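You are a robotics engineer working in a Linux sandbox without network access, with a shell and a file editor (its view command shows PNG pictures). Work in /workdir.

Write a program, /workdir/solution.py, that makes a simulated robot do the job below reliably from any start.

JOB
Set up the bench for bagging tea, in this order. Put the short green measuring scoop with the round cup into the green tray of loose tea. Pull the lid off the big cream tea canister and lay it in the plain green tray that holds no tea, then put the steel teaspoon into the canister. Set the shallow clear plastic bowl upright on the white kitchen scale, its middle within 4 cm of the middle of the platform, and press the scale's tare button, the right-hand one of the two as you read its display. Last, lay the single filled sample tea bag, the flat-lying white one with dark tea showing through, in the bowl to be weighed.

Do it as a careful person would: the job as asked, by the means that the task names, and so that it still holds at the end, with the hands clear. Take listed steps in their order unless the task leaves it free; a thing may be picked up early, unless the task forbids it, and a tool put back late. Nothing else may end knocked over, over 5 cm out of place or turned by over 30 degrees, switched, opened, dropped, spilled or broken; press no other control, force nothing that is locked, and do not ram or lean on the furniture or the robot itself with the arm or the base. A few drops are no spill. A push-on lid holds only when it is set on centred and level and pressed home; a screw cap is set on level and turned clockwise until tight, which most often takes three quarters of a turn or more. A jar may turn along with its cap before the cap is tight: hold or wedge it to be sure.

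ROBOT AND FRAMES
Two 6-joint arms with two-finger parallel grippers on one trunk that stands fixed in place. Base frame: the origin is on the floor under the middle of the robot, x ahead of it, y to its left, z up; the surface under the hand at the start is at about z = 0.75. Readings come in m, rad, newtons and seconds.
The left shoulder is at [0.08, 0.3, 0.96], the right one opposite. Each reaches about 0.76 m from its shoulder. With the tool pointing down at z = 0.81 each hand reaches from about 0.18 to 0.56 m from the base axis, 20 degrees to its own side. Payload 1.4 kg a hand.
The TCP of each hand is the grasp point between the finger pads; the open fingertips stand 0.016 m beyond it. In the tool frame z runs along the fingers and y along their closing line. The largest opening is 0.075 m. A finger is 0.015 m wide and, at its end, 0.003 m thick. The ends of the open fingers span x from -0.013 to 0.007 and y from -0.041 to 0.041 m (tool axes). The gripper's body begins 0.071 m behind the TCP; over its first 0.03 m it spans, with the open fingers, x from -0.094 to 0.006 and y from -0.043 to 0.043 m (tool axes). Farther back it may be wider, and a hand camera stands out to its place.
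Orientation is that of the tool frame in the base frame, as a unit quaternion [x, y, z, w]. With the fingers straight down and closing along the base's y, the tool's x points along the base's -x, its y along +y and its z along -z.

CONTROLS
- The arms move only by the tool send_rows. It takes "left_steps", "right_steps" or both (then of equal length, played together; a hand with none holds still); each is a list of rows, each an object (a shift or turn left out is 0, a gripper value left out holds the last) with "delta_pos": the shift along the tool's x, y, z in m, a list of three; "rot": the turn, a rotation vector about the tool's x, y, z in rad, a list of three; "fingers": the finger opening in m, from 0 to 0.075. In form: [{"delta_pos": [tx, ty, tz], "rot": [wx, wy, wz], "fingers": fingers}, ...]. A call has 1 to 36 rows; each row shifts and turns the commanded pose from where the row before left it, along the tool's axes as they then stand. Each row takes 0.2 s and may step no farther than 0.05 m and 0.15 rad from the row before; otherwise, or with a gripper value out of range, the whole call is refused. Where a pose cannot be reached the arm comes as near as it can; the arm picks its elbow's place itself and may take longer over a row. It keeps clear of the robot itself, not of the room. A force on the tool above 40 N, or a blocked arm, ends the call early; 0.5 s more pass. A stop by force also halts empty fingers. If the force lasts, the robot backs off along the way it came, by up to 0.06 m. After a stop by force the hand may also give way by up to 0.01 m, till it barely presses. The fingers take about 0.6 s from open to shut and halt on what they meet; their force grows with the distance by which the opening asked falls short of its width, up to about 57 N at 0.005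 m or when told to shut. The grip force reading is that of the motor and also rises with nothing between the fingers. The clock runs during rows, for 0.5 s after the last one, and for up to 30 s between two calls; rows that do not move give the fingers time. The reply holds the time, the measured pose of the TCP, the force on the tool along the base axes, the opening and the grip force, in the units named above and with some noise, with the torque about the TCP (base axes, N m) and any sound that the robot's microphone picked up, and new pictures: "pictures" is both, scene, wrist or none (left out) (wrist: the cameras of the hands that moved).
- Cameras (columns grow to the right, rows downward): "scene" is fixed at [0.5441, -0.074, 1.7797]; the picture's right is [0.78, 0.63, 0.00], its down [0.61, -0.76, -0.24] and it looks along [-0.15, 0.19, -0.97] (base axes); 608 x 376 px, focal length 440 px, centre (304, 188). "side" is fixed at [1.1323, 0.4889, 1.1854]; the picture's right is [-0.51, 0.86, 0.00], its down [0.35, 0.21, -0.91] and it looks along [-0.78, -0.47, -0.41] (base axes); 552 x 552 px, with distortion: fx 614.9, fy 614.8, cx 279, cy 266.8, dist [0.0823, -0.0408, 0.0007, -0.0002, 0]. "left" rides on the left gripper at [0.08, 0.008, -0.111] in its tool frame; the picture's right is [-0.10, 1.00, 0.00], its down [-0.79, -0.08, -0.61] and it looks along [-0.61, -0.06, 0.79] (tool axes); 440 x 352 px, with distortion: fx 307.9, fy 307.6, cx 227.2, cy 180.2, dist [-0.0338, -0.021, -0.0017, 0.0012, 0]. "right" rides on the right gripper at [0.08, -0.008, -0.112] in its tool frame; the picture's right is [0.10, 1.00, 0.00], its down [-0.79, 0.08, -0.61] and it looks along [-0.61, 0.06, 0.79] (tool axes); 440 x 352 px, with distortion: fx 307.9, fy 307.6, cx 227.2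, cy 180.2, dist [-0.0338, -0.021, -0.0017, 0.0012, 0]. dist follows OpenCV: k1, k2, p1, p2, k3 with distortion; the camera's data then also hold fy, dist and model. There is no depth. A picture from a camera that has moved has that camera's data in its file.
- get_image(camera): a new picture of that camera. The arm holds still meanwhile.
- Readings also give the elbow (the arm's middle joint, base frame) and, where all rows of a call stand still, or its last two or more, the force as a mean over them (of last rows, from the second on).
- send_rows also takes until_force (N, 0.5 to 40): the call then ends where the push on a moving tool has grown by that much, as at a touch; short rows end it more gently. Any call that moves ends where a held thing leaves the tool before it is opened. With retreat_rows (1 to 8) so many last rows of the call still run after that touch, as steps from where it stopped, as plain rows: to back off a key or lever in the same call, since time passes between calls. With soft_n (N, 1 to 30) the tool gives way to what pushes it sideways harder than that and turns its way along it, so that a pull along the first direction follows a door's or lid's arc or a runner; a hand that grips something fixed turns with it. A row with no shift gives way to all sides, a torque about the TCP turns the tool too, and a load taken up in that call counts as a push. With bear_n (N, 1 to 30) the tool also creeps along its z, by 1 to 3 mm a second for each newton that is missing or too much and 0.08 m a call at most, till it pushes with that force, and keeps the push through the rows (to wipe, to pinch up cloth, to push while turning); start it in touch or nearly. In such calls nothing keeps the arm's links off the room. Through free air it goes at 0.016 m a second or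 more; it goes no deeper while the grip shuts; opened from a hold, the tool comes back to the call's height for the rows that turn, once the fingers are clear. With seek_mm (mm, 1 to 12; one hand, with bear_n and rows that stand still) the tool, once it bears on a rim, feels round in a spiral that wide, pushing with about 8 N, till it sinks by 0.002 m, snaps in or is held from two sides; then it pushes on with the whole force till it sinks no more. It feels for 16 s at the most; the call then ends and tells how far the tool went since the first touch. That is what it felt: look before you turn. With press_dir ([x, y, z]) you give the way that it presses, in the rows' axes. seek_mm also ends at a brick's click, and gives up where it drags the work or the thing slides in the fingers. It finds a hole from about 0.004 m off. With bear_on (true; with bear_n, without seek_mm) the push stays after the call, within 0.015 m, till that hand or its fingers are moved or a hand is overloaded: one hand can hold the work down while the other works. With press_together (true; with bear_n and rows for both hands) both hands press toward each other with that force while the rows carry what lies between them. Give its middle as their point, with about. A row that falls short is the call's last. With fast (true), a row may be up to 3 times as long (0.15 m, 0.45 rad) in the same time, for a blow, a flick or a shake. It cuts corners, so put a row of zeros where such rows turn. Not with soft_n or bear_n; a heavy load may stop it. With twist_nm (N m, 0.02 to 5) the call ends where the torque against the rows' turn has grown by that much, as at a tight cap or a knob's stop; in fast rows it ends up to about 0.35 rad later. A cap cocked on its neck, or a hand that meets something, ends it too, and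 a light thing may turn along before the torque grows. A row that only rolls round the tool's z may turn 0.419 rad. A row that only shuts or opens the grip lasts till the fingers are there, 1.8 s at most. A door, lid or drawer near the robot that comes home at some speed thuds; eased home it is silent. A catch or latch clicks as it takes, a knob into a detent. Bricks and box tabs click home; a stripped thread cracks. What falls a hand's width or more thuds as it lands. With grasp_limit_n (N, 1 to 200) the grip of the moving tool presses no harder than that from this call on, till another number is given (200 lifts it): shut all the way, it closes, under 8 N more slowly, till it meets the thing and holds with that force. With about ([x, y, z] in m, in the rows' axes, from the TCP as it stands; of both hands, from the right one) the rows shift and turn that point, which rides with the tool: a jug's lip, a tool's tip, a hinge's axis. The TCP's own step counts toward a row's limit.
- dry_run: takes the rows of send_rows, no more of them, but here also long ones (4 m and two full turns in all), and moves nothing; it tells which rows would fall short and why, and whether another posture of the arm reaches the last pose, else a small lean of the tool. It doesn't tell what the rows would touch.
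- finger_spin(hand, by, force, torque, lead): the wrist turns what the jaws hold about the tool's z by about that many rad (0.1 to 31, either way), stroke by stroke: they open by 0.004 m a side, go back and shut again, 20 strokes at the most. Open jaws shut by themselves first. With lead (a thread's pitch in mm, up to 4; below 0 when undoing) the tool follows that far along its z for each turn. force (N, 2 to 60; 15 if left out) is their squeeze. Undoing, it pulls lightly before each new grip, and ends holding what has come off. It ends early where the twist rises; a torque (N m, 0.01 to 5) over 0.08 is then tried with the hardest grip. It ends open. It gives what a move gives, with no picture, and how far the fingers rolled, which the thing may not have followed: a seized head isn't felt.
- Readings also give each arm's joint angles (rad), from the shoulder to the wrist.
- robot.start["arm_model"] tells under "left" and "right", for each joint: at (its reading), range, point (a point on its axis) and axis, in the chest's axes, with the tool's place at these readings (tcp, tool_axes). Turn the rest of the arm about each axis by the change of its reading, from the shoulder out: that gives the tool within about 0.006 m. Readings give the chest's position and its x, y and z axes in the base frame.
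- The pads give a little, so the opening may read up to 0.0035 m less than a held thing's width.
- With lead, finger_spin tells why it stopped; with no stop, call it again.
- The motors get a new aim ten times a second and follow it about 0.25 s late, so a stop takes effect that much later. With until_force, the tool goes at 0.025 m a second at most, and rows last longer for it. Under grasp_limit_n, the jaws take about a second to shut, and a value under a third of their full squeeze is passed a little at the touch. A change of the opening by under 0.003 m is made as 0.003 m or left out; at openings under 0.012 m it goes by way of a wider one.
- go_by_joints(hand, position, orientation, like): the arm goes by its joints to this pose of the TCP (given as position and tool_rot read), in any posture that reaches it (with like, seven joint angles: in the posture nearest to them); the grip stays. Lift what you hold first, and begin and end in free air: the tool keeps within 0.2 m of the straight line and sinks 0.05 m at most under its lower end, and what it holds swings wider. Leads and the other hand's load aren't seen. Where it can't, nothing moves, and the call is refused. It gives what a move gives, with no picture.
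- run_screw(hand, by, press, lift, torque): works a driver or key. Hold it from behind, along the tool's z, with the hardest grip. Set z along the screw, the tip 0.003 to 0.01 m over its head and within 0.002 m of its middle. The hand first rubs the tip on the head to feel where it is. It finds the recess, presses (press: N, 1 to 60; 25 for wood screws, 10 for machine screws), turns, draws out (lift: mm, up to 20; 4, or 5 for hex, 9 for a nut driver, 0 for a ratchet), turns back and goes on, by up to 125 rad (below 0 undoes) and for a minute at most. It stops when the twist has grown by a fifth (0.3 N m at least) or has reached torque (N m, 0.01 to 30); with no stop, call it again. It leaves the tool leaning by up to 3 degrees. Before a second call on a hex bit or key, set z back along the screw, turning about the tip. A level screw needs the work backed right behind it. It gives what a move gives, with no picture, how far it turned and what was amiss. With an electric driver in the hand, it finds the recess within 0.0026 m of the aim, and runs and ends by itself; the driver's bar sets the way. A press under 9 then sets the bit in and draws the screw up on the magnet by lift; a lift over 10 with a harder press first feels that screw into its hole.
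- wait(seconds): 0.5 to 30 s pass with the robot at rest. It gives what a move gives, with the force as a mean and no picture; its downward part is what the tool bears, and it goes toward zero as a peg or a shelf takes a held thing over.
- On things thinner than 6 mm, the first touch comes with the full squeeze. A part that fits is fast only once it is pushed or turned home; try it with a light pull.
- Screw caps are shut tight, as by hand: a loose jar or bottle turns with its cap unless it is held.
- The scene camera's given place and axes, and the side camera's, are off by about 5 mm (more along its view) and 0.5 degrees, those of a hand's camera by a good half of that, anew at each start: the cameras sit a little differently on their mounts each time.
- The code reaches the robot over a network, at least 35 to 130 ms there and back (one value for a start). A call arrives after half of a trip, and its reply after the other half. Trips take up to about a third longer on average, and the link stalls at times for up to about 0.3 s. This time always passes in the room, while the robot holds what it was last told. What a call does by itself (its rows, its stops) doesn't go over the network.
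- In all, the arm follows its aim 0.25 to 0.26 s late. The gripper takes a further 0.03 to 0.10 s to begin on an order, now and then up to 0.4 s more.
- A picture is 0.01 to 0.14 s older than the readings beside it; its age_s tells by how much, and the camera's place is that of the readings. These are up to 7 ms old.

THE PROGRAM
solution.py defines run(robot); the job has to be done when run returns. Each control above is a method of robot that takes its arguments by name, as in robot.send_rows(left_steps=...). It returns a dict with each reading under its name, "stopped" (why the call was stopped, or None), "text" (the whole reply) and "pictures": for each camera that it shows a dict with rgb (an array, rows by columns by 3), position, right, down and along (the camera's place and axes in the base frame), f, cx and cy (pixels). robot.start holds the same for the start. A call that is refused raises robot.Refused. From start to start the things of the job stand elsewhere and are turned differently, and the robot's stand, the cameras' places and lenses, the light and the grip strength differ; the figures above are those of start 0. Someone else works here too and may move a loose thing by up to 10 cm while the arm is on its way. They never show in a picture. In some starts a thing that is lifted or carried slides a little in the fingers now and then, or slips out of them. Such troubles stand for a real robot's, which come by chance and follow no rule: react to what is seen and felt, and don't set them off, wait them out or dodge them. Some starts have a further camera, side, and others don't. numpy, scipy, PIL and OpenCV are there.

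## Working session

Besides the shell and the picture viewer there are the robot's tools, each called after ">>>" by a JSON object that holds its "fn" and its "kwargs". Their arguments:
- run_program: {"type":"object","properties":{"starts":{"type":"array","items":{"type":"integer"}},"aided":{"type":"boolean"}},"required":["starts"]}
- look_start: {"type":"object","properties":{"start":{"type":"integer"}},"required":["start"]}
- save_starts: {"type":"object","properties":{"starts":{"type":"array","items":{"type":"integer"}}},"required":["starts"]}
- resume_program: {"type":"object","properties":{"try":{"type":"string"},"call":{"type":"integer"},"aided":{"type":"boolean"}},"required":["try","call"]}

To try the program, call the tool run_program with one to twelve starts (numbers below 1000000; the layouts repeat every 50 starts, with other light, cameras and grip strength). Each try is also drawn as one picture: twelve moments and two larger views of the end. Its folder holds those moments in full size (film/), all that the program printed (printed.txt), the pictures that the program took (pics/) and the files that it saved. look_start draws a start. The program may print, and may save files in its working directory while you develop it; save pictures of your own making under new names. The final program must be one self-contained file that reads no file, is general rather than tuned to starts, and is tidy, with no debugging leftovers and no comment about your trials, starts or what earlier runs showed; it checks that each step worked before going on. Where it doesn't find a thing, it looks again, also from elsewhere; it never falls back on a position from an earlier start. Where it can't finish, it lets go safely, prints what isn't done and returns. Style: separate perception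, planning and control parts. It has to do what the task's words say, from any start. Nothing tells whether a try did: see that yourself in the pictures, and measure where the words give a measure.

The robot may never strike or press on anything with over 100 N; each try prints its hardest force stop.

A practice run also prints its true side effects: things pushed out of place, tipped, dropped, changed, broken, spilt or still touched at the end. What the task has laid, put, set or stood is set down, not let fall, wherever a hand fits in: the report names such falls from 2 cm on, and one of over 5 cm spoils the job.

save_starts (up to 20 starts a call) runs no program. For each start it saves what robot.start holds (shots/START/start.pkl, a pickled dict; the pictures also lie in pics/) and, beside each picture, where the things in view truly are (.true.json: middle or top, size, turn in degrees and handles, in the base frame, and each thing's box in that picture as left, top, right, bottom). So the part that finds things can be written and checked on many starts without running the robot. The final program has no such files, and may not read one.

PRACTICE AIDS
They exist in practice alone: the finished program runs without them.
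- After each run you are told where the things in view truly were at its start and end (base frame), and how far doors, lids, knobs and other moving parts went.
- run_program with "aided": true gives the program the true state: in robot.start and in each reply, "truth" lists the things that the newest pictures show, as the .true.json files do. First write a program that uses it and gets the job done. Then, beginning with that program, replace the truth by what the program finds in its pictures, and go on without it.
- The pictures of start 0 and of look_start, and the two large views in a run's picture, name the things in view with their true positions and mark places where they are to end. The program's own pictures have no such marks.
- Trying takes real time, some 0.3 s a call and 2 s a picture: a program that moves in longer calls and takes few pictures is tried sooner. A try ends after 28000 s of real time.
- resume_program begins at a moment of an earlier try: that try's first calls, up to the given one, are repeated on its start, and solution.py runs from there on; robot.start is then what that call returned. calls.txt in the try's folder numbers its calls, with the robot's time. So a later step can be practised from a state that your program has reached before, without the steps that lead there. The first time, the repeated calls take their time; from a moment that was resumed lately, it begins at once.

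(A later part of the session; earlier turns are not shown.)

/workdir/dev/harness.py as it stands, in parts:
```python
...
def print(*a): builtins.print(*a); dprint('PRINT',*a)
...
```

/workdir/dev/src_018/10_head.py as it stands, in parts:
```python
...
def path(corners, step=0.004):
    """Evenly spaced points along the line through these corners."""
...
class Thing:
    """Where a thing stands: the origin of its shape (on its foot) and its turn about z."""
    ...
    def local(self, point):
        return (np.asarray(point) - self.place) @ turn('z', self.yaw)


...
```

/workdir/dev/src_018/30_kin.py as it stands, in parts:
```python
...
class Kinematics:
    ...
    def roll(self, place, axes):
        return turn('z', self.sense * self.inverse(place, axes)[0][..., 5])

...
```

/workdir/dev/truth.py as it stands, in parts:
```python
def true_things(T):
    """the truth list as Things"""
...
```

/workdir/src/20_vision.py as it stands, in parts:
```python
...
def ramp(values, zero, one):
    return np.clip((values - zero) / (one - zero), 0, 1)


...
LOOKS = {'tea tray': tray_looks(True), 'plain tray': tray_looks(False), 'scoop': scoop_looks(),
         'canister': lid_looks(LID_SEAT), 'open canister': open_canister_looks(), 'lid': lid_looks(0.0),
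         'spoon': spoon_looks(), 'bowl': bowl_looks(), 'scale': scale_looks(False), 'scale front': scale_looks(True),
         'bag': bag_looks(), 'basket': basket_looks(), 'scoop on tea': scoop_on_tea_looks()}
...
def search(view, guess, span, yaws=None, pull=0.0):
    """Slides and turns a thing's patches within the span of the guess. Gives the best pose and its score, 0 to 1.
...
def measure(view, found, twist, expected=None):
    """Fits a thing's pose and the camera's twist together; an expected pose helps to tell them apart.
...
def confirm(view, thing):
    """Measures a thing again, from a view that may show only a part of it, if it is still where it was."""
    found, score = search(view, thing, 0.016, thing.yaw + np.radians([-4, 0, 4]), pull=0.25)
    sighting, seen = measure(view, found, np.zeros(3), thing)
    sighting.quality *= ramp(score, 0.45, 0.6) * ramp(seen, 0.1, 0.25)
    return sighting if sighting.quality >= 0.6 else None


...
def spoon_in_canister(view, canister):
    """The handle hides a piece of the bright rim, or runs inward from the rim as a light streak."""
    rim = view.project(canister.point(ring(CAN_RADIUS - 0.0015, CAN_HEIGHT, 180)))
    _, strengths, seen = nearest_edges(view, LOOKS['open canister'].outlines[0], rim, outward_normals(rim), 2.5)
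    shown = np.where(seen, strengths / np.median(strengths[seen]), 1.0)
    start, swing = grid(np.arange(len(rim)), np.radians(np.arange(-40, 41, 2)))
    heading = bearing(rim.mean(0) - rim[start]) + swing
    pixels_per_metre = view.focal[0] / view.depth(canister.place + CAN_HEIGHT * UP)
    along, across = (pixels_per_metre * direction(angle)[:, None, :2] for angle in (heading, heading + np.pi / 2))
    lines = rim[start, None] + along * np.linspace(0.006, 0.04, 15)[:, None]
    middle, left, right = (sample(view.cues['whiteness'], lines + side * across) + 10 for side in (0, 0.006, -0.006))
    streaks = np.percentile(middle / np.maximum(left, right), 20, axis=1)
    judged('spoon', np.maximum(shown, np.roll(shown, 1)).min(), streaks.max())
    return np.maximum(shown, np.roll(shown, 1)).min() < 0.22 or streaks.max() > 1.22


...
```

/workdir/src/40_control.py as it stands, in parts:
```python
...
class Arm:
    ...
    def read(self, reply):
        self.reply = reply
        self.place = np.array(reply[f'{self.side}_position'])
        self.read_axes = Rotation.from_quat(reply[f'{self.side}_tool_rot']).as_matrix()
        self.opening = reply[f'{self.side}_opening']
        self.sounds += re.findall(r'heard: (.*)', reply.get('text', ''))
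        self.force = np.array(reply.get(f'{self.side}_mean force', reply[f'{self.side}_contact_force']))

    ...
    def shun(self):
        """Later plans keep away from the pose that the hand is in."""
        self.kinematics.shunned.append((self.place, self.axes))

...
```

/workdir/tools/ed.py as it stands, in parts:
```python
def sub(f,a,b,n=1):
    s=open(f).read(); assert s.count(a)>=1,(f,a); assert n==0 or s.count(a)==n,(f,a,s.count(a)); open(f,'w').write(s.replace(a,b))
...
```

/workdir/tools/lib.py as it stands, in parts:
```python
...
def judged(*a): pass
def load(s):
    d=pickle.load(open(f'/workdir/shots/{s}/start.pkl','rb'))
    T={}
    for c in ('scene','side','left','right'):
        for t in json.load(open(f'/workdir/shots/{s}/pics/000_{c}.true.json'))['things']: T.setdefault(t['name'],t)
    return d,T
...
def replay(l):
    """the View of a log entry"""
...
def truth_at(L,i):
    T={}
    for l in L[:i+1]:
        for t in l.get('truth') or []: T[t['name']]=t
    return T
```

```bash
cd /workdir && cat src/50_job.py; cat dev/harness.py
```

```text
# =====================================================================================
# The job
# =====================================================================================

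BOWL_SET_WITHIN = 0.032      # of the platform's middle, which leaves a margin for a later nudge
BOWL_KEPT_WITHIN = 0.038


class Job:
    """The steps. Each one raises Interrupted unless it ends with its result seen or heard."""

    ATTEMPTS = 6

    def __init__(self, robot):
        self.arms = [Arm(robot, 'left'), Arm(robot, 'right')]
        self.bench = Bench(robot, self.arms)
        self.bare = np.ones(len(TEA_SPOTS))
        self.moved = set()    # the things that have been in a hand

    # ----- Moving a thing -----

    def piece(self, kind):
        """What the fingers take: the thing, or the lid of a shut canister."""
        thing = self.bench.things[kind]
        return Thing('lid', thing.place + LID_SEAT * UP) if kind == 'canister' else thing

    def plan(self, arm, kind, rests):
        return plan_hold(arm.kinematics, self.piece(kind), rests(), self.bench.obstacles(kind))

    def choose_arm(self, kind, rests):
        values = [self.plan(arm, kind, rests)[0] for arm in self.arms]
        if max(values) == -np.inf:
            return self.bench.nearest_arm(self.bench.things[kind].place)
        return self.arms[np.argmax(values)]

    def holds(self, arm, handling):
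        arm.send([arm.STILL])
        return handling.widths[0] < arm.opening < handling.widths[1]

    def take(self, arm, kind, rests):
        """Measures a thing from afar and again from just above, and grips it."""
        bench, handling = self.bench, HANDLING[self.piece(kind).kind]
        hold = self.plan(arm, kind, rests)[1]
        for _ in range(3):
            bench.inspect(arm, kind, hold and hold.pose(self.piece(kind))[1])
            value, hold = self.plan(arm, kind, rests)
            if not hold:
                raise Interrupted(f'the {arm.side} hand finds no way to take the {kind}')
            place, axes = hold.pose(self.piece(kind))
            note('hold', kind, arm, value, place, axes)
            arm.travel(place + handling.hover * UP, axes, bench.obstacles(), place[2], handling.opening)
            arm.reach(place + handling.hover * UP, axes, 0.003, 2)
            if bench.confirm(arm, bench.things[kind]):
                break
        else:
            raise Interrupted(f'the {kind} was lost from sight')
        place, axes = hold.pose(self.piece(kind))
        if handling.flat:     # tilted fingers leave the table as they shut, so the hand has to follow them down
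            arm.lower(place, axes, 0.012, 0.011, 0.002 + 0.7 * handling.opening * abs(axes[2, 1]))
        else:
            arm.lower(place, axes)
        note('at', kind, arm, value, place, axes)
        arm.load = hold.in_hand(handling.body)
        arm.grip(handling.shut, handling.squeeze)
        note('shut', kind, arm, value, place, axes)
        if not self.holds(arm, handling):
            raise Interrupted(f'the fingers missed the {kind}')
        self.moved.add(self.piece(kind).kind)
        bench.change('canister', 'open canister') if kind == 'canister' else bench.forget(kind)
        return hold

    def carry(self, arm, handling, hold, target, rests):
        """Takes what the hand holds to above the target. Gives the pose in which to let go."""
        value, place, axes = plan_release(arm.kinematics, handling, hold, rests(), self.bench.obstacles())
        note('release', target, arm, value, place, axes)
        if value == -np.inf:
            raise Interrupted(f'the {arm.side} hand finds no way into the {target}')
        arm.travel(place + handling.entry * UP, axes, self.bench.obstacles(), place[2])
        note('over', target, arm, value, place, axes)
        return place, axes

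    def put(self, arm, handling, hold, target, rests):
        """Lifts what the hand holds, carries it to the target, follows that if it was moved, and sets it down."""
        bench = self.bench
        arm.rise(0.03)
        note('lifted', target, arm, 0, arm.place, arm.axes)
        place, axes = self.carry(arm, handling, hold, target, rests)
        if bench.looks_moved(target, bench.scene_view()):
            bench.locate(target)
            place, axes = self.carry(arm, handling, hold, target, rests)
        if not self.holds(arm, handling):
            raise Interrupted('the hand has lost what it held')
        arm.lower(place, axes, handling.sink)
        if handling.snug:
            arm.shift(limited((axes @ hold.thing_axes)[:, 2] * [1, 1, 0], handling.snug), 0.006)
        note('down', target, arm, 0, place, axes)
        self.let_go(arm, handling.opening)
        note('left', target, arm, 0, place, axes)

    def let_go(self, arm, opening):
        arm.load = None
        arm.grip(opening)
        arm.rise(0.06)

    def put_back(self, arm, handling, place, axes):
        arm.travel(place + handling.entry * UP, axes, self.bench.obstacles(), place[2])
        arm.lower(place, axes, handling.sink)
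        self.let_go(arm, handling.opening)
        raise Interrupted('the hand has put back what it took')

    def put_down(self, arm, handling):
        arm.descend(np.r_[arm.place[:2], TABLE_Z + FINGER_TIP])
        self.let_go(arm, handling.opening)
        raise Interrupted('the hand has put down what it took')

    def transfer(self, kind, target, rests, arm):
        """Moves a thing to the target; if that can't be done, back to where it was, or else straight down."""
        handling = HANDLING[self.piece(kind).kind]
        hold = self.take(arm, kind, rests)
        put = partial(self.put, arm, handling, hold, target, rests)
        put_back = partial(self.put_back, arm, handling, arm.place, arm.axes)
        put_down = partial(self.put_down, arm, handling)
        for move in [put] * 4 + [put_back] * 2 + [put_down] * 2:
            try:
                return move()
            except Interrupted:
                if arm.load is None or not self.holds(arm, handling):
                    raise
        raise Interrupted(f'the {kind} could not be put down')

    def recover(self):
        """Frees the fingers and takes the hands up and away."""
        for arm in self.arms:
            arm.shun()
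            if arm.opening < 0.024 or arm.load is not None:
                self.let_go(arm, min(arm.opening + 0.025, OPEN))
        self.bench.park(*self.arms)

    # ----- The steps -----

    def inspect(self, kind, arm=None):
        return self.bench.inspect(arm or self.bench.nearest_arm(self.bench.things[kind].place), kind)

    def put_scoop(self):
        bench = self.bench

        def rests():
            return scoop_rests(bench.things['tea tray'], self.bare)

        def is_done():
            tray = self.inspect('tea tray')
            self.bare = bare_tea(bench.view, tray, TEA_SPOTS)
            return 'scoop' in self.moved and scoop_in_tea(bench.view, tray)

        bench.locate('tea tray', 'plain tray')
        if is_done():
            return
        if 'scoop' not in bench.things:
            bench.locate('scoop')
        self.transfer('scoop', 'tea tray', rests, self.choose_arm('scoop', rests))
        if not is_done():
            raise Interrupted('the scoop is not in the tea')

    def lay_lid(self):
        bench = self.bench

        def rests():
            return lid_rests(bench.things['plain tray'])

        def is_done():
            tray = self.inspect('plain tray')
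            return lid_in_tray(bench.view, tray)

        bench.locate('plain tray')
        if 'lid' in self.moved and is_done():
            return
        if 'open canister' in bench.things and bench.shows_as('open canister', 'canister'):
            bench.change('open canister', 'canister')
        kind = 'lid' if 'open canister' in bench.things else 'canister'
        if kind not in bench.things:
            bench.locate(kind)
        self.transfer(kind, 'plain tray', rests, self.choose_arm(kind, rests))
        if not is_done():
            raise Interrupted('the lid is not in the plain tray')

    def put_spoon(self):
        bench = self.bench

        def rests():
            return spoon_rests(bench.things['open canister'])

        def is_done():
            for arm in self.arms:
                canister = self.inspect('open canister', arm)
                if spoon_in_canister(bench.view, canister):
                    return True
            return False

        bench.locate('open canister')
        if 'spoon' in self.moved and is_done():
            return
        if 'spoon' not in bench.things:
            bench.locate('spoon')
        arm = self.choose_arm('spoon', rests)
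        self.inspect('open canister', arm)
        self.transfer('spoon', 'open canister', rests, arm)
        if not is_done():
            # It mirrors the tea and may not show. It was felt until it was let go inside, so unless it lies about, it is in.
            bench.survey('spoon')
            if 'spoon' in bench.things:
                raise Interrupted('the spoon is not in the canister')

    def bowl_is_on_scale(self, tolerance):
        scale, bowl = self.inspect('scale front'), self.inspect('bowl')
        judged('bowl', level_distance(bowl.place, scale.place), scale.local(bowl.place))
        return level_distance(bowl.place, scale.place) < tolerance

    def set_bowl(self, tolerance):
        bench = self.bench
        scale = 'scale front' if 'scale front' in bench.things or 'bowl' in self.moved else 'scale'

        def rests():
            return bowl_rests(bench.things[scale], bench.obstacles(scale, 'bowl'))

        bench.locate(scale, 'bowl')
        if 'bowl' in self.moved and self.bowl_is_on_scale(tolerance):
            return
        arm = self.choose_arm('bowl', rests)
        self.inspect(scale, arm)
        bench.change(scale, 'scale front')
        scale = 'scale front'
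        self.transfer('bowl', scale, rests, arm)
        bench.things['bowl'] = bench.supported(Thing('bowl', rests().spots[0]))
        if not self.bowl_is_on_scale(tolerance):
            raise Interrupted('the bowl is not on the middle of the scale')

    def press_tare(self):
        bench = self.bench
        bench.locate('scale front')

        def plan(arm):
            return plan_press(arm.kinematics, bench.things['scale front'], bench.obstacles('scale front'))

        arm = max(self.arms, key=lambda candidate: plan(candidate)[0])
        scale = bench.inspect(arm, 'scale front', plan(arm)[1].pose(bench.things['scale front'])[1])
        value, hold = plan(arm)
        if value == -np.inf:
            raise Interrupted('the hand finds no way to the tare button')
        place, axes = hold.pose(scale)
        note('hold', 'tare', arm, value, place, axes)
        back = -axes[:, 2]
        arm.travel(place + 0.045 * back + 0.02 * UP, axes, bench.obstacles(), place[2], 0.0)
        for height in (0.045 * back + 0.02 * UP, 0.03 * UP):
            arm.reach(place + height, axes)
            scale = bench.confirm(arm, scale)
            if not scale:
                raise Interrupted('the buttons were lost from sight')
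            place = hold.pose(scale)[0]
        arm.sounds.clear()
        arm.lower(place, axes, 0.0)
        note('touch', 'tare', arm, value, place, axes)
        while not any('click' in sound for sound in arm.sounds) and arm.place[2] - arm.aim_place[2] < 0.028 and arm.place[2] > place[2] - 0.015:
            arm.shift(-0.004 * UP)
            note('press', 'tare', arm, value, place, axes)
        arm.shift(-0.006 * UP)
        note('pressed', 'tare', arm, value, place, axes)
        arm.follow([place + 0.015 * UP, place + 0.06 * back + 0.02 * UP], [arm.aim_axes] * 2, 0.012)
        if not any('click' in sound for sound in arm.sounds):
            raise Interrupted('the tare button did not click')

    def tare_bowl(self):
        self.set_bowl(BOWL_SET_WITHIN)
        self.press_tare()
        if not self.bowl_is_on_scale(BOWL_KEPT_WITHIN):
            raise Interrupted('the bowl has left the middle of the scale')

    def lay_bag(self):
        bench = self.bench

        def rests():
            return bag_rests(bench.things['bowl'])

        def is_done():
            bowl = self.inspect('bowl')
            return 'bag' in self.moved and bag_in_bowl(bench.view, bowl)

        bench.locate('bowl')
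        if is_done():
            return
        if 'bag' not in bench.things:
            bench.locate('bag')
        self.transfer('bag', 'bowl', rests, self.choose_arm('bag', rests))
        if not is_done():
            raise Interrupted('the bag is not in the bowl')

    def attempt(self, step):
        """Tries a step until it has worked, and tells whether it has."""
        for attempt in range(self.ATTEMPTS):
            try:
                if attempt:
                    self.recover()
                step()
                for arm in self.arms:
                    arm.kinematics.shunned.clear()
                return True
            except Interrupted as trouble:
                print(f'Trouble: {trouble}.')
        return False

    def do(self):
        steps = [('put the scoop into the tea', self.put_scoop),
                 ('lay the lid in the plain tray', self.lay_lid),
                 ('put the teaspoon into the canister', self.put_spoon),
                 ('set the bowl on the scale and press the tare button', self.tare_bowl),
                 ('lay the sample bag in the bowl', self.lay_bag),
                 ('leave the bowl on the middle of the scale', partial(self.set_bowl, BOWL_KEPT_WITHIN))]
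        self.attempt(lambda: self.bench.survey('tea tray', 'plain tray', 'scoop', 'canister', 'spoon', 'bowl', 'scale', 'basket', 'bag'))
        while steps and self.attempt(steps[0][1]):
            steps.pop(0)
        self.attempt(self.recover)
        print('Not done: ' + '; '.join(name for name, _ in steps) + '.' if steps else 'The bench is set up.')


def run(robot):
    Job(robot).do()

# ---------------- development harness ----------------
import builtins, pickle, traceback, time
np.set_printoptions(precision=1,suppress=True,linewidth=220)
_out=open('out.txt','w'); LOG=[]; TRUTH={}; STATE={'n':0,'clock':0}
def dprint(*a): builtins.print(f"[{STATE['n']}|{STATE['clock']:.0f}s]",*a,file=_out,flush=True)
def print(*a): builtins.print(*a); dprint('PRINT',*a)
def mm(v): return np.round(np.asarray(v)*1000).astype(int)
WATCH=('measuring scoop','tea tray','stock canister','spare tray','teaspoon','weighing bowl','scale platform','sample tea bag','lid','pink basket'); LASTPOS={}
class Spy:
    def __init__(s,r): s.r=r; s.start=r.start; s.Refused=r.Refused; s.seen(r.start)
    def seen(s,rep):
        for t in rep.get('truth') or []:
            n=t['name']; c=np.array(t.get('centre',t.get('top'))); TRUTH[n]=t; FIRST.setdefault(n,c)
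            if n in WATCH:
                if n in LASTPOS and np.linalg.norm(c-LASTPOS[n])>0.006 and n!=TNAME.get(STATE.get('held')):
                    dprint('MOVED',n,mm(LASTPOS[n]),'->',mm(c),'tilt',t.get('tilt'),'hands',*(mm(rep[k+'_position']) for k in('left','right') if k+'_position' in rep)); LASTPOS[n]=c
                elif n not in LASTPOS or n==TNAME.get(STATE.get('held')): LASTPOS[n]=c
        STATE['clock']=rep.get('clock',STATE['clock'])
        txt=rep.get('text','')
        for l in txt.split('\n'):
            if 'sound' in l.lower() or 'heard' in l.lower(): dprint('SOUND',l)
        if 'click' in txt: STATE['click']=1
        for l in txt.split('\n'):
            if 'out of reach' in l: dprint('SHORT',l)
        if rep.get('stopped'): dprint('STOPPED',rep['stopped'])
        STATE['last']=rep
        return rep
    def __getattr__(s,n):
        def call(**k):
            STATE['n']+=1
            return s.seen(getattr(s.r,n)(**k))
        return call
TNAME={'scoop':'measuring scoop','canister':'lid','lid':'lid','spoon':'teaspoon','bowl':'weighing bowl','bag':'sample tea bag','tare':'tare button'}
def tstr(kind):
    if TNAME.get(kind) not in [t['name'] for t in STATE['last'].get('truth') or []]: return ''
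    t=TRUTH.get(TNAME.get(kind))
    return '' if not t else f"T{mm(t.get('centre',t.get('top')))} yaw{t.get('yaw',0):.0f} tilt{t.get('tilt',0)} z{mm(t['foot_top_z']) if 'foot_top_z' in t else ''}"
def desc(k,p,A):
    q=k.inverse(p,A)[0]; return 'pit%.0f lat%.0f roll%.0f rm%.2f'%(np.degrees(np.pi-q[1:4].sum()),np.degrees(q[4]-np.pi/2),np.degrees(q[5]),k.room(p,A))
def snap(a,tag,cam=None):
    cam=cam or a.side; r=a.robot.get_image(camera=cam)
    LOG.append(dict(tag=tag,cam=cam,side=a.side,pic=r['pictures'][cam],p=a.place.copy(),R=a.read_axes.copy(),opening=a.opening,truth=r.get('truth'),eps=a.kinematics.wrist_error.copy(),mount=a.camera.mount.copy(),load=a.load))
SNAP=('over',)
def judged(what,score,where): dprint('   JUDGE',what,'%.3f'%score,mm(where) if np.ndim(where) else where)
STEPS=[]
def routed(route,gap):
    if gap<0.012: dprint('   ROUTE gap %.0f'%(1000*gap),mm(route[0][0]),mm(route[0][20]),mm(route[0][-1]))
_likeness=likeness
def likeness(a,b,t):
    r=_likeness(a,b,t)
    if r<0.85: dprint('   like#%d'%(len(LOG)-1),t.kind,'%.2f'%r)
    return r
def verdict(spy):
    spy.get_image(camera='scene'); T=TRUTH; W=true_things(T); C=lambda n: np.array(T[n].get('centre',T[n].get('top'))); bad=[]
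    def inside(n,tray,z): l=W[tray].local(C(n)); return abs(l[0])<0.13 and abs(l[1])<0.06 and l[2]<z
    if not inside('measuring scoop','tea tray',0.06): bad.append('scoop')
    if not inside('lid','plain tray',0.075): bad.append('lid')
    if not(level_distance(C('teaspoon'),C('stock canister'))<0.05 and T['teaspoon']['foot_top_z'][0]<0.82 and C('teaspoon')[2]>0.78): bad.append('spoon')
    d=level_distance(C('weighing bowl'),C('scale platform'))
    if not(d<0.04 and T['weighing bowl'].get('tilt',0)<6 and C('weighing bowl')[2]>0.79): bad.append('bowl')
    if not STATE.get('click'): bad.append('tare')
    if not(level_distance(C('sample tea bag'),C('weighing bowl'))<0.045 and C('sample tea bag')[2]>0.78): bad.append('bag')
    shifts={n:int(1000*level_distance(C(n),FIRST[n])) for n in('tea tray','spare tray','stock canister','scale platform','pink basket') if n in FIRST}
    dprint('VERDICT','FAILED %s'%bad if bad else 'ok','bowl %.0f'%(1000*d),'scoop tilt',T['measuring scoop'].get('tilt'),'bag %.0f'%(1000*level_distance(C('sample tea bag'),C('weighing bowl'))),'shifts',{k:v for k,v in shifts.items() if v>3})
FIRST={}
def stepped(arm,place,press): STEPS.append('%d/%d/%.0f'%(1000*(arm.place[2]-place[2]),1000*press,arm.force[2]))
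def note(tag,kind,arm,value,place,axes):
    if tag in('lifted','release','over','down','left'): kind=STATE.get('held') or kind
    if STEPS and tag in('at','down','touch'): dprint('    steps z/press/f',' '.join(STEPS)); STEPS.clear()
    if tag in('hold','release'): dprint(tag,kind,arm.side,'%.2f'%value,mm(place),desc(arm.kinematics,place,axes)); return
    if tag=='at': STATE['held']=kind
    if tag=='left': STATE['held']=None
    if tag in SNAP: snap(arm,f'{kind} {tag}')
    dprint(' ',tag,kind,'err',mm(arm.place-place),'deg',np.degrees(rotation_vector(arm.axes@axes.T)),'lead',mm(arm.aim_place-arm.place),'f',arm.force,'open %.1f'%(arm.opening*1000),arm.reply[arm.side+'_gripper_force'],tstr(kind))
_look=Arm.look
def look(a):
    eps=a.kinematics.wrist_error.copy(); cov=a.camera.wrist_covariance.copy(); v=_look(a)
    LOG.append(dict(tag='look',cam=a.side,side=a.side,pic=a.reply['pictures'][a.side],p=a.place.copy(),R=a.read_axes.copy(),opening=a.opening,truth=a.reply.get('truth'),eps=eps,cov=cov,mount=a.camera.mount.copy(),load=a.load))
    STATE['arm']=a
    return v
Arm.look=look
_scene=Bench.scene_view
def scene_view(b):
    v=_scene(b); r=STATE['last']; LOG.append(dict(tag='scene',cam='scene',pic=r['pictures']['scene'],truth=r.get('truth'),clear=np.packbits(v.clear>0.5))); STATE['arm']=None
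    return v
Bench.scene_view=scene_view
def report(g,guess,span,trusted,sure,t0,how):
    try: W=true_things(TRUTH)
    except Exception: W={}
    L=LOOKS[guess.kind]
    t=W.get({'open canister':'canister','scale front':'scale'}.get(guess.kind,guess.kind)); a=STATE.get('arm')
    LOG[-1].setdefault('sights',[]).append((guess.kind,guess.place,guess.yaw,span,trusted,g.thing.place.copy(),g.thing.yaw,g.twist,g.quality))
    LOG[-1]['tag']=f'{how} {guess.kind} {g.quality:.2f}' if a else 'scene'
    dprint(f"   {how}#{len(LOG)-1} {a.side[0] if a else 'S'} {guess.kind} q{g.quality:.2f}{'' if g.quality>=sure else ' FAIL'}",mm(g.thing.place),'yaw%.0f'%np.degrees(g.thing.yaw),
           *(('err',mm(g.thing.place-t.place),'%.0f'%np.degrees(wrap(2*(g.thing.yaw-t.yaw))/2) if L.period else '') if t else ()),*(('tw',np.degrees(g.twist)) if a else ()))
_measure=measure; SEEN=[]
def measure(*a,**k):
    r=_measure(*a,**k); SEEN.append(r[0]); return r
_sight=sight
def sight(view,guess,span,trusted=False):
    SEEN.clear(); r=_sight(view,guess,span,trusted)
    report(max(SEEN,key=lambda s:s.quality),guess,span,trusted,LOOKS[guess.kind].sure,0,'see'); return r
_confirm=confirm
def confirm(view,thing):
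    SEEN.clear(); r=_confirm(view,thing)
    report(SEEN[-1],thing,0.016,True,0 if r else 9,0,'conf'); return r
_run=run
def run(robot):
    try:
        spy=Spy(robot); _run(spy)
        if TRUTH: verdict(spy)
    except Exception: dprint(traceback.format_exc()); raise
    finally: pickle.dump(LOG,open('log.pkl','wb'))
```

```bash
cd /workdir && ls dev tools runs | head -150; cat tools/ed.py tools/lib.py; cat tools/t_wob.py; cat dev/x_spoon.py; cat dev/inj_slip.py
```

```text
dev:
base.py
body_b.pkl
e1.py
e2.py
e3.py
e4.py
e5.py
harness.py
inj_slip.py
p1.py
p2.py
src_010
src_014
src_018
truth.py
x_spoon.py

runs:
003_start0
004_start1
005_start1
006_start1
006_start2
007_start21
007_start3
007_start5
007_start8
008_start0
009_start0
009_start1
009_start3
009_start5
010_start1
010_start2
010_start3
010_start4
010_start6
010_start7
010_start8
010_start9
011_start3
012_start0
013_start3
014_start1
014_start10
014_start11
014_start12
014_start13
014_start14
014_start19
014_start3
014_start5
014_start6
015_start1
015_start11
015_start13
015_start14
015_start15
015_start16
015_start17
015_start18
015_start20
015_start21
016_start22
016_start23
016_start24
016_start25
016_start26
016_start27
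016_start28
016_start29
016_start30
016_start31
017_start24
018_start24
018_start32
018_start33
018_start34
018_start35
018_start36
018_start37
018_start38
018_start39
018_start50
019_start51
019_start52
019_start53
020_start51
021_start25
021_start28
021_start7
022_start1
022_start17
022_start25

tools:
avg.py
brief.sh
bundle.py
colstat.py
common.py
ed.py
fing.py
fing2.py
fit0.py
fit1.py
fits.py
lib.py
logsheet.py
ls.py
multi.py
plot.py
rect1.py
sheet.py
t_along.py
t_bag.py
t_bag2.py
t_body.py
t_body2.py
t_can.py
t_can2.py
t_check.py
t_false.py
t_ncc.py
t_plan.py
t_rel.py
t_rim.py
t_scoop.py
t_scoop2.py
t_search.py
t_spoon.py
t_spoonplan.py
t_tilt.py
t_tilt2.py
t_wob.py
t_wrist.py
def sub(f,a,b,n=1):
    s=open(f).read(); assert s.count(a)>=1,(f,a); assert n==0 or s.count(a)==n,(f,a,s.count(a)); open(f,'w').write(s.replace(a,b))
def cut(f,a,b,new):
    """replace from a up to (not including) b"""
    s=open(f).read(); i=s.index(a); j=s.index(b,i); open(f,'w').write(s[:i]+new+s[j:])
H,V,K,P,C,B,J=('/workdir/src/'+n for n in('10_head.py','20_vision.py','30_kin.py','35_plan.py','40_control.py','45_bench.py','50_job.py'))
import pickle, json, sys, os, glob, time, numpy as np, cv2
sys.path.insert(0,'/workdir/tools')
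from sheet import sheet
np.set_printoptions(precision=3,suppress=True,linewidth=200)
for _f in sorted(glob.glob('/workdir/src/*.py')): exec(compile(open(_f).read(),_f,'exec'))
def routed(*a): pass
def judged(*a): pass
def load(s):
    d=pickle.load(open(f'/workdir/shots/{s}/start.pkl','rb'))
    T={}
    for c in ('scene','side','left','right'):
        for t in json.load(open(f'/workdir/shots/{s}/pics/000_{c}.true.json'))['things']: T.setdefault(t['name'],t)
    return d,T
exec(open('/workdir/dev/truth.py').read())
def draw(view,things,s=1.5):
    im=view.rgb[:,:,::-1].copy(); im[view.clear<0.5]=im[view.clear<0.5]//2+np.array([60,0,0],np.uint8)
    im=cv2.resize(im,None,fx=s,fy=s,interpolation=cv2.INTER_CUBIC)
    for t in things:
        for o in LOOKS[t.kind].outlines:
            uv=view.project(t.point(o.points))
            if o.solid: uv=cv2.convexHull(uv.astype(np.float32))[:,0]
            for u in uv:
                if abs(u).max()<3000: cv2.circle(im,tuple(np.round((u+.5)*s-.5).astype(int)),1,(255,255,0),-1)
    return im
_D0=None
def runlog(name):
    run=(glob.glob(f'/workdir/runs/{name}')+sorted(glob.glob(f'/workdir/runs/{name}*')))[0]; return pickle.load(open(run+'/log.pkl','rb'))
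def kin(side):
    global _D0
    if _D0 is None: _D0=load(0)[0]
    return Kinematics(_D0['arm_model'][side],np.array(_D0['chest position']))
def replay(l):
    """the View of a log entry"""
    if l['cam']=='scene':
        v=View(l['pic'])
        if 'clear' in l: v.clear=np.unpackbits(l['clear'])[:v.clear.size].reshape(v.clear.shape).astype(np.float32)
        return v
    k=kin(l['side']); k.wrist_error=l['eps'].copy(); c=HandCamera(k); c.mount=l['mount'].copy(); c.mount_covariance=np.eye(3)*0.0002**2
    c.wrist_covariance=l.get('cov',np.eye(3)*np.radians(0.3)**2)
    v=c.view(l['pic'],l['p'],l['R'],l['opening'])
    if l.get('load') is not None: v.hide(l['p']+l['load']@k.as_true(l['p'],l['R']).T,0.006)
    return v
def truth_at(L,i):
    T={}
    for l in L[:i+1]:
        for t in l.get('truth') or []: T[t['name']]=t
    return T
from lib import *
import lib
rows=[]
for run in sorted(glob.glob('/workdir/runs/01[689]_*')):
    L=pickle.load(open(run+'/log.pkl','rb'))
    for i,l in enumerate(L):
        for x in l.get('sights',[]):
            if x[0]=='canister' and l['cam']!='scene':
                T=truth_at(L,i); v=replay(l); g=Thing('canister',x[1],x[2]); out=[]
                for w in (1e-4,0.04,0.1):
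                    LOOKS['canister'].wobble=w; LOOKS['canister'].sure=0
                    if x[3]==0.016:
                        f,sc=search(v,g,0.016,g.yaw+np.radians([-4,0,4]),pull=0.25); s,seen=measure(v,f,np.zeros(3),g)
                    else: s=sight(v,g,x[3],x[4])
                    out.append(np.r_[s.quality,1000*(s.thing.place-np.r_[T['lid']['centre'][:2],0.75]),np.degrees(np.linalg.norm(s.twist))])
                rows.append((run[15:],i,x[3]==0.016,T['lid'].get('tilt',0),np.array(out)))
np.set_printoptions(precision=2,suppress=True)
for conf in (False,True):
  for tilted in (False,True):
    A=np.array([r[4] for r in rows if r[2]==conf and (r[3]>3)==tilted])
    print('conf',conf,'tilted',tilted,len(A)); print('mean',A.mean(0)); print('std',A.std(0)); print('min q',A[:,:,0].min(0),'max diff to rigid',np.abs(A[:,1:,1:4]-A[:,:1,1:4]).max(0))

# ---- experiment: how the spoon sits in the grip ----
def do(self):
    b=self.bench; b.survey('tea tray','plain tray','canister','spoon','bowl','scale','basket','bag')
    can=b.things['canister']; _obs=b.obstacles; b.obstacles=lambda *a:[replace(t,kind='open canister') if t.kind=='canister' else t for t in _obs(*a)]; rests=lambda: spoon_rests(can); h=HANDLING['spoon']
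    def st(arm):
        r=arm.robot.get_image(camera=arm.side); t=TRUTH['teaspoon']; return '%.1f/%d/%d'%(1000*arm.opening,t.get('tilt',0),1000*t['centre'][2]-750)
    arm=self.arms[0]; b.inspect(arm,'scale'); b.inspect(arm,'bowl')
    for n,(F,off,tilt) in enumerate(TRIALS):
        try:
            b.locate('spoon'); h.squeeze=abs(F); h.grasps=lambda t,hd: across_grasps(t,[-0.036],np.arange(-40,41,5),[-tilt,tilt]); h.pad=np.array([0.001,off,0.016])
            self.take(arm,'spoon',rests); place,axes=arm.place,arm.axes; out=[tilt,st(arm)]
            if F<0: arm.grip(0.0,200); out.append('clamp '+st(arm))
            try:
                arm.rise(0.03); out.append(st(arm))
                for k in range(1):
                    arm.follow([arm.aim_place+[0.01,0,0],arm.aim_place+[0,0.01,0],arm.aim_place]*4,[arm.aim_axes]*12,0.011); out.append(st(arm))
                arm.lower(place,axes,0.003)
            except Interrupted as e: out.append('STOP '+st(arm))
            self.let_go(arm,h.opening); out.append('after '+st(arm))
            dprint('TRIAL',arm.side,F,off,*out)
        except Interrupted as e:
            dprint('TRIAL',arm.side,F,off,tilt,e); self.recover(); arm.kinematics.shunned.clear()
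        if TRUTH['teaspoon']['centre'][2]<0.7: break
TRIALS=[(F,o,t) for t in (8,16) for o in (0,0.003,-0.003) for F in (200,-30)]
Job.do=do
def verdict(spy): pass

# ---- emulated troubles: each thing slips once at its first lift ----
_put=Job.put; SLIPPED=set()
def put(self,arm,handling,hold,target,rests):
    if target not in SLIPPED:
        SLIPPED.add(target)
        arm.rise(0.03); o=arm.opening
        dprint('INJECT slip',target)
        arm.grip(min(o+0.03,OPEN) if target!='bowl' else OPEN); arm.send([arm.STILL]*3); arm.shift(0.025*UP); arm.grip(handling.shut)
        STATE['held']=None
        raise Interrupted('injected slip')
    return _put(self,arm,handling,hold,target,rests)
Job.put=put
```

```bash
cd /workdir && cat > /tmp/e.py <<'EOF'
exec(open('/workdir/tools/ed.py').read())
sub(V,"""    judged('spoon', np.maximum(shown, np.roll(shown, 1)).min(), streaks.max())
    return np.maximum(shown, np.roll(shown, 1)).min() < 0.22 or streaks.max() > 1.22
""","""    gap = np.maximum(shown, np.roll(shown, 1)).min() < 0.22 and (shown < 0.35).sum() < 15
    judged('spoon', gap, streaks.max())
    return gap or streaks.max() > 1.22
""")
sub(V,'''"""The handle hides a piece of the bright rim''','''"""The handle hides a short piece of the bright rim''')
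sub(J,"""            if bench.confirm(arm, bench.things[kind]):
                break
""","""            if bench.confirm(arm, bench.things[kind]):
                break
            arm.shun()
""")
EOF
python3 /tmp/e.py
cat > tools/t_red.py <<'EOF'
from lib import *
import lib
_cc=lib.colour_cues
def variant(mode):
    def cc(rgb):
        c=_cc(rgb)
        if mode:
            red, green, blue = cv2.split(cv2.GaussianBlur(rgb.astype(np.float32), (0, 0), 0.7))
            reddish=np.log((red + 8) / (green + 8))
            clos=cv2.morphologyEx(np.minimum(reddish,0.8),cv2.MORPH_CLOSE,np.ones((mode,mode)))
            c['red']=c['red']*ramp(reddish-clos,-0.30,-0.12)
        return c
    return cc
rows=[]
LOOKS['spoon'].sure=0
for run in sorted(glob.glob('/workdir/runs/01[4-9]_*')+glob.glob('/workdir/runs/02*_*')):
    if not os.path.exists(run+'/log.pkl'): continue
    L=pickle.load(open(run+'/log.pkl','rb'))
    for i,l in enumerate(L):
        for x in l.get('sights',[]):
            if x[0]=='spoon' and l['cam']!='scene' and x[3]==0.016:
                T=truth_at(L,i); g=Thing('spoon',x[1],x[2]); out=[]; t=true_things(T)['spoon']
                for m in (0,31):
                    lib.colour_cues=variant(m); v=replay(l)
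                    f,sc=search(v,g,0.016,g.yaw+np.radians([-4,0,4]),pull=0.25); s,seen=measure(v,f,np.zeros(3),g)
                    out.append(np.r_[sc,s.quality,seen,1000*t.local(s.thing.place)[:2]])
                out=np.array(out); rows.append(out)
                if out[:,0].min()<0.68 or out[:,1].min()<0.75: print(run[14:],i,out.ravel().round(2))
A=np.array(rows); print(len(A)); print(A.mean(0)); print(A.std(0)); print(A.min(0))
EOF
cd tools && time python3 t_red.py
```

```text
014_start1 21 [ 0.63  0.78  0.5   4.31 -5.63  0.66  0.84  0.5   3.9  -5.03]
014_start13 17 [ 0.67  0.91  0.64 -2.    0.79  0.7   0.91  0.62 -1.73  0.79]
014_start13 21 [  0.64   0.76   0.68 -10.41   1.35   0.7    0.76   0.68 -10.41   1.35]
015_start17 17 [ 0.63  0.7   0.59  4.31 -4.64  0.69  0.7   0.59  4.27 -4.58]
016_start29 17 [ 0.68  0.85  0.62 -3.48  0.92  0.7   0.85  0.62 -3.53  0.94]
018_start35 17 [ 0.91  0.74  0.99  0.67 -9.87  0.91  0.75  0.99  0.78 -9.89]
019_start51 30 [ 0.61  0.75  0.54 -0.66 -3.1   0.62  0.75  0.54 -0.97 -2.99]
019_start52 58 [  0.87   0.74   0.95 -10.34   8.14   0.87   0.74   0.95 -10.42   8.17]
019_start53 30 [  0.83   0.59   1.     2.57 -24.79   0.92   0.59   1.     2.57 -24.79]
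020_start51 17 [ 0.68  0.91  0.59  1.78 -5.27  0.68  0.91  0.59  1.78 -5.26]
021_start28 23 [ 0.84  0.74  0.89  6.52 -5.79  0.86  0.73  0.89  7.84 -5.94]
021_start28 29 [ 0.85  0.67  0.91 12.02 -5.8   0.86  0.67  0.91 12.02 -5.8 ]
021_start28 32 [ 0.82  0.72  1.   18.14 -5.39  0.85  0.73  1.   18.13 -5.34]
021_start28 38 [ 0.79  0.73  1.   16.35 -4.77  0.84  0.73  1.   16.36 -4.77]
021_start7 11 [  0.7    0.88   0.66 -18.01 -16.12   0.71   0.72   0.68 -24.38 -16.49]
021_start7 14 [  0.71   0.69   0.8  -26.17 -15.94   0.72   0.69   0.8  -26.17 -15.94]
021_start7 20 [  0.72   0.65   0.81 -26.49 -16.97   0.72   0.65   0.81 -27.12 -16.55]
021_start7 23 [  0.71   0.74   0.68 -26.28 -16.5    0.72   0.73   0.66 -25.47 -16.23]
021_start7 26 [  0.67   0.98   0.61 -17.06 -16.9    0.68   0.73   0.66 -27.07 -16.93]
021_start7 29 [  0.67   1.     0.55 -16.79 -17.61   0.67   1.     0.55 -16.79 -17.61]
021_start7 32 [  0.7    0.73   0.7  -24.57 -17.27   0.71   0.72   0.72 -24.76 -17.27]
022_start1 11 [ 0.64  0.66  0.59  3.4  -6.56  0.68  0.64  0.59  3.28 -6.33]
022_start17 5 [ 0.64  0.74  0.62  4.56 -4.83  0.69  0.74  0.62  4.56 -4.83]
022_start17 8 [ 0.63  0.75  0.59  4.76 -3.87  0.68  0.75  0.59  4.78 -3.89]
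022_start17 11 [ 0.64  0.76  0.62  4.18 -4.6   0.69  0.76  0.62  4.02 -4.57]
022_start17 14 [ 0.62  0.76  0.62  4.43 -3.98  0.69  0.76  0.62  4.44 -3.97]
022_start17 17 [ 0.66  0.77  0.65  2.51 -3.11  0.69  0.77  0.65  2.51 -3.11]
022_start17 20 [ 0.65  0.76  0.68 -1.84 -2.61  0.69  0.74  0.68 -2.25 -2.68]
022_start17 24 [ 0.58  0.66  0.59  4.01 -7.89  0.69  0.66  0.59  3.88 -7.75]
022_start17 26 [ 0.54  0.5   0.65 -0.58 -4.37  0.68  0.59  0.59  3.88 -7.6 ]
022_start17 28 [ 0.55  0.49  0.66 -1.32 -4.75  0.68  0.6   0.61  3.9  -7.72]
022_start17 31 [ 0.54  0.53  0.64 -0.92 -4.12  0.68  0.47  0.58  3.98 -7.15]
022_start17 33 [ 0.55  0.44  0.65 -1.56 -4.59  0.69  0.59  0.59  3.66 -7.59]
022_start17 35 [ 0.54  0.64  0.59  2.81 -3.48  0.68  0.35  0.65  0.07 -5.22]
022_start17 39 [ 0.57  0.48  0.68 -2.28 -3.9   0.69  0.64  0.59  3.   -7.83]
022_start17 41 [ 0.56  0.44  0.68 -2.78 -4.1   0.7   0.62  0.61  3.23 -7.88]
022_start17 43 [  0.57   0.34   0.82 -23.59  -4.13   0.69   0.61   0.59   2.85  -7.76]
022_start17 46 [ 0.58  0.69  0.61  2.47 -4.9   0.69  0.67  0.61  2.47 -4.88]
022_start17 48 [ 0.59  0.28  0.62  0.18 -2.23  0.69  0.69  0.61  2.08 -5.66]
022_start17 51 [ 0.51  0.37  0.7  -6.92 -5.85  0.69  0.56  0.68 -2.69 -6.45]
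022_start17 53 [ 0.51  0.62  0.68 -2.03 -6.47  0.69  0.6   0.68 -2.14 -6.47]
022_start17 55 [  0.51   0.24   0.61   1.12 -10.91   0.68   0.59   0.62   0.31  -6.7 ]
022_start17 58 [ 0.51  0.48  0.68 -3.75 -6.55  0.68  0.48  0.68 -3.75 -6.55]
022_start17 60 [ 0.51  0.4   0.7  -5.35 -6.22  0.69  0.56  0.68 -0.96 -6.71]
022_start17 62 [ 0.51  0.59  0.66 -0.53 -6.95  0.68  0.56  0.68 -1.73 -6.71]
022_start25 8 [ 0.68  0.83  0.62  7.17 -3.44  0.7   0.83  0.62  7.03 -3.43]
022_start25 11 [ 0.67  0.73  0.65  5.75 -1.42  0.7   0.73  0.65  5.77 -1.34]
022_start25 14 [ 0.7   0.74  0.68  0.06 -2.43  0.7   0.74  0.68  0.06 -2.43]
022_start25 17 [ 0.69  0.74  0.64  7.21 -3.26  0.7   0.74  0.64  7.21 -3.26]
022_start25 20 [ 0.66  0.7   0.59  7.27 -4.22  0.69  0.71  0.61  7.01 -4.16]
022_start25 23 [ 0.57  0.39  0.62  5.84 -4.63  0.68  0.37  0.62  5.79 -4.67]
022_start25 25 [ 0.56  0.45  0.59  6.79 -4.97  0.67  0.42  0.61  6.34 -5.27]
022_start25 27 [ 0.57  0.41  0.62  6.06 -4.94  0.67  0.3   0.76 -7.96 -4.37]
022_start25 30 [ 0.54  0.34  0.68 -1.76 -6.98  0.69  0.3   0.62  5.6  -4.61]
022_start25 32 [ 0.58  0.32  0.77 -9.13 -3.87  0.68  0.41  0.62  5.51 -4.3 ]
022_start25 44 [ 0.56  0.34  0.64  2.22 -3.84  0.68  0.36  0.68 -3.64 -6.19]
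022_start25 46 [ 0.56  0.38  0.61  4.88 -5.5   0.67  0.33  0.62  3.69 -5.44]
022_start25 53 [  0.53   0.32   0.77 -11.8   -3.77   0.67   0.31   0.65   0.23  -6.9 ]
119
[[ 0.726  0.757  0.764 -0.555 -4.975]
 [ 0.766  0.764  0.758  0.046 -5.207]]
[[ 0.133  0.189  0.158 10.     6.364]
 [ 0.102  0.168  0.161  9.843  6.361]]
[[  0.505   0.244   0.5   -30.388 -24.792]
 [  0.623   0.304   0.5   -28.427 -24.792]]
real	0m10.444s
user	0m9.080s
sys	0m1.521s
```

```bash
cd /workdir && cat tools/ls.py; cd tools; python3 ls.py 022_start25 3 1.0 8 23 27 30 46 53
```

```text
"""ls.py RUN cols scale idx,idx,a-b | tag..."""
from lib import *
run=glob.glob(f'/workdir/runs/{sys.argv[1]}*')[0]
L=pickle.load(open(run+'/log.pkl','rb')); cols=int(sys.argv[2]); sc=float(sys.argv[3]); idx=[]
for w in sys.argv[4].split(','):
    if w[0].isdigit():
        a=w.split('-'); idx+=range(int(a[0]),min(int(a[-1])+1,len(L)))
    else: idx+=[i for i,l in enumerate(L) if w in l['tag']]
cv2.imwrite('/workdir/view/a.png',sheet([L[i]['pic']['rgb'][:,:,::-1].copy() for i in idx],cols,[f"{i} {L[i]['tag']}" for i in idx],sc))
```

View /workdir/view/a.png

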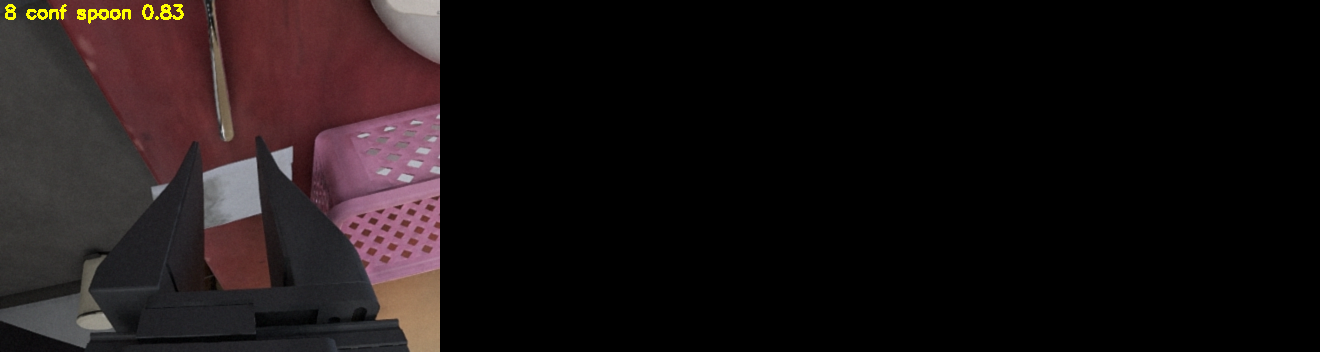

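```bash
cd /workdir/tools; python3 ls.py 022_start25 3 1.0 23,27,30,46,53,20
```

```text
(no output)
```

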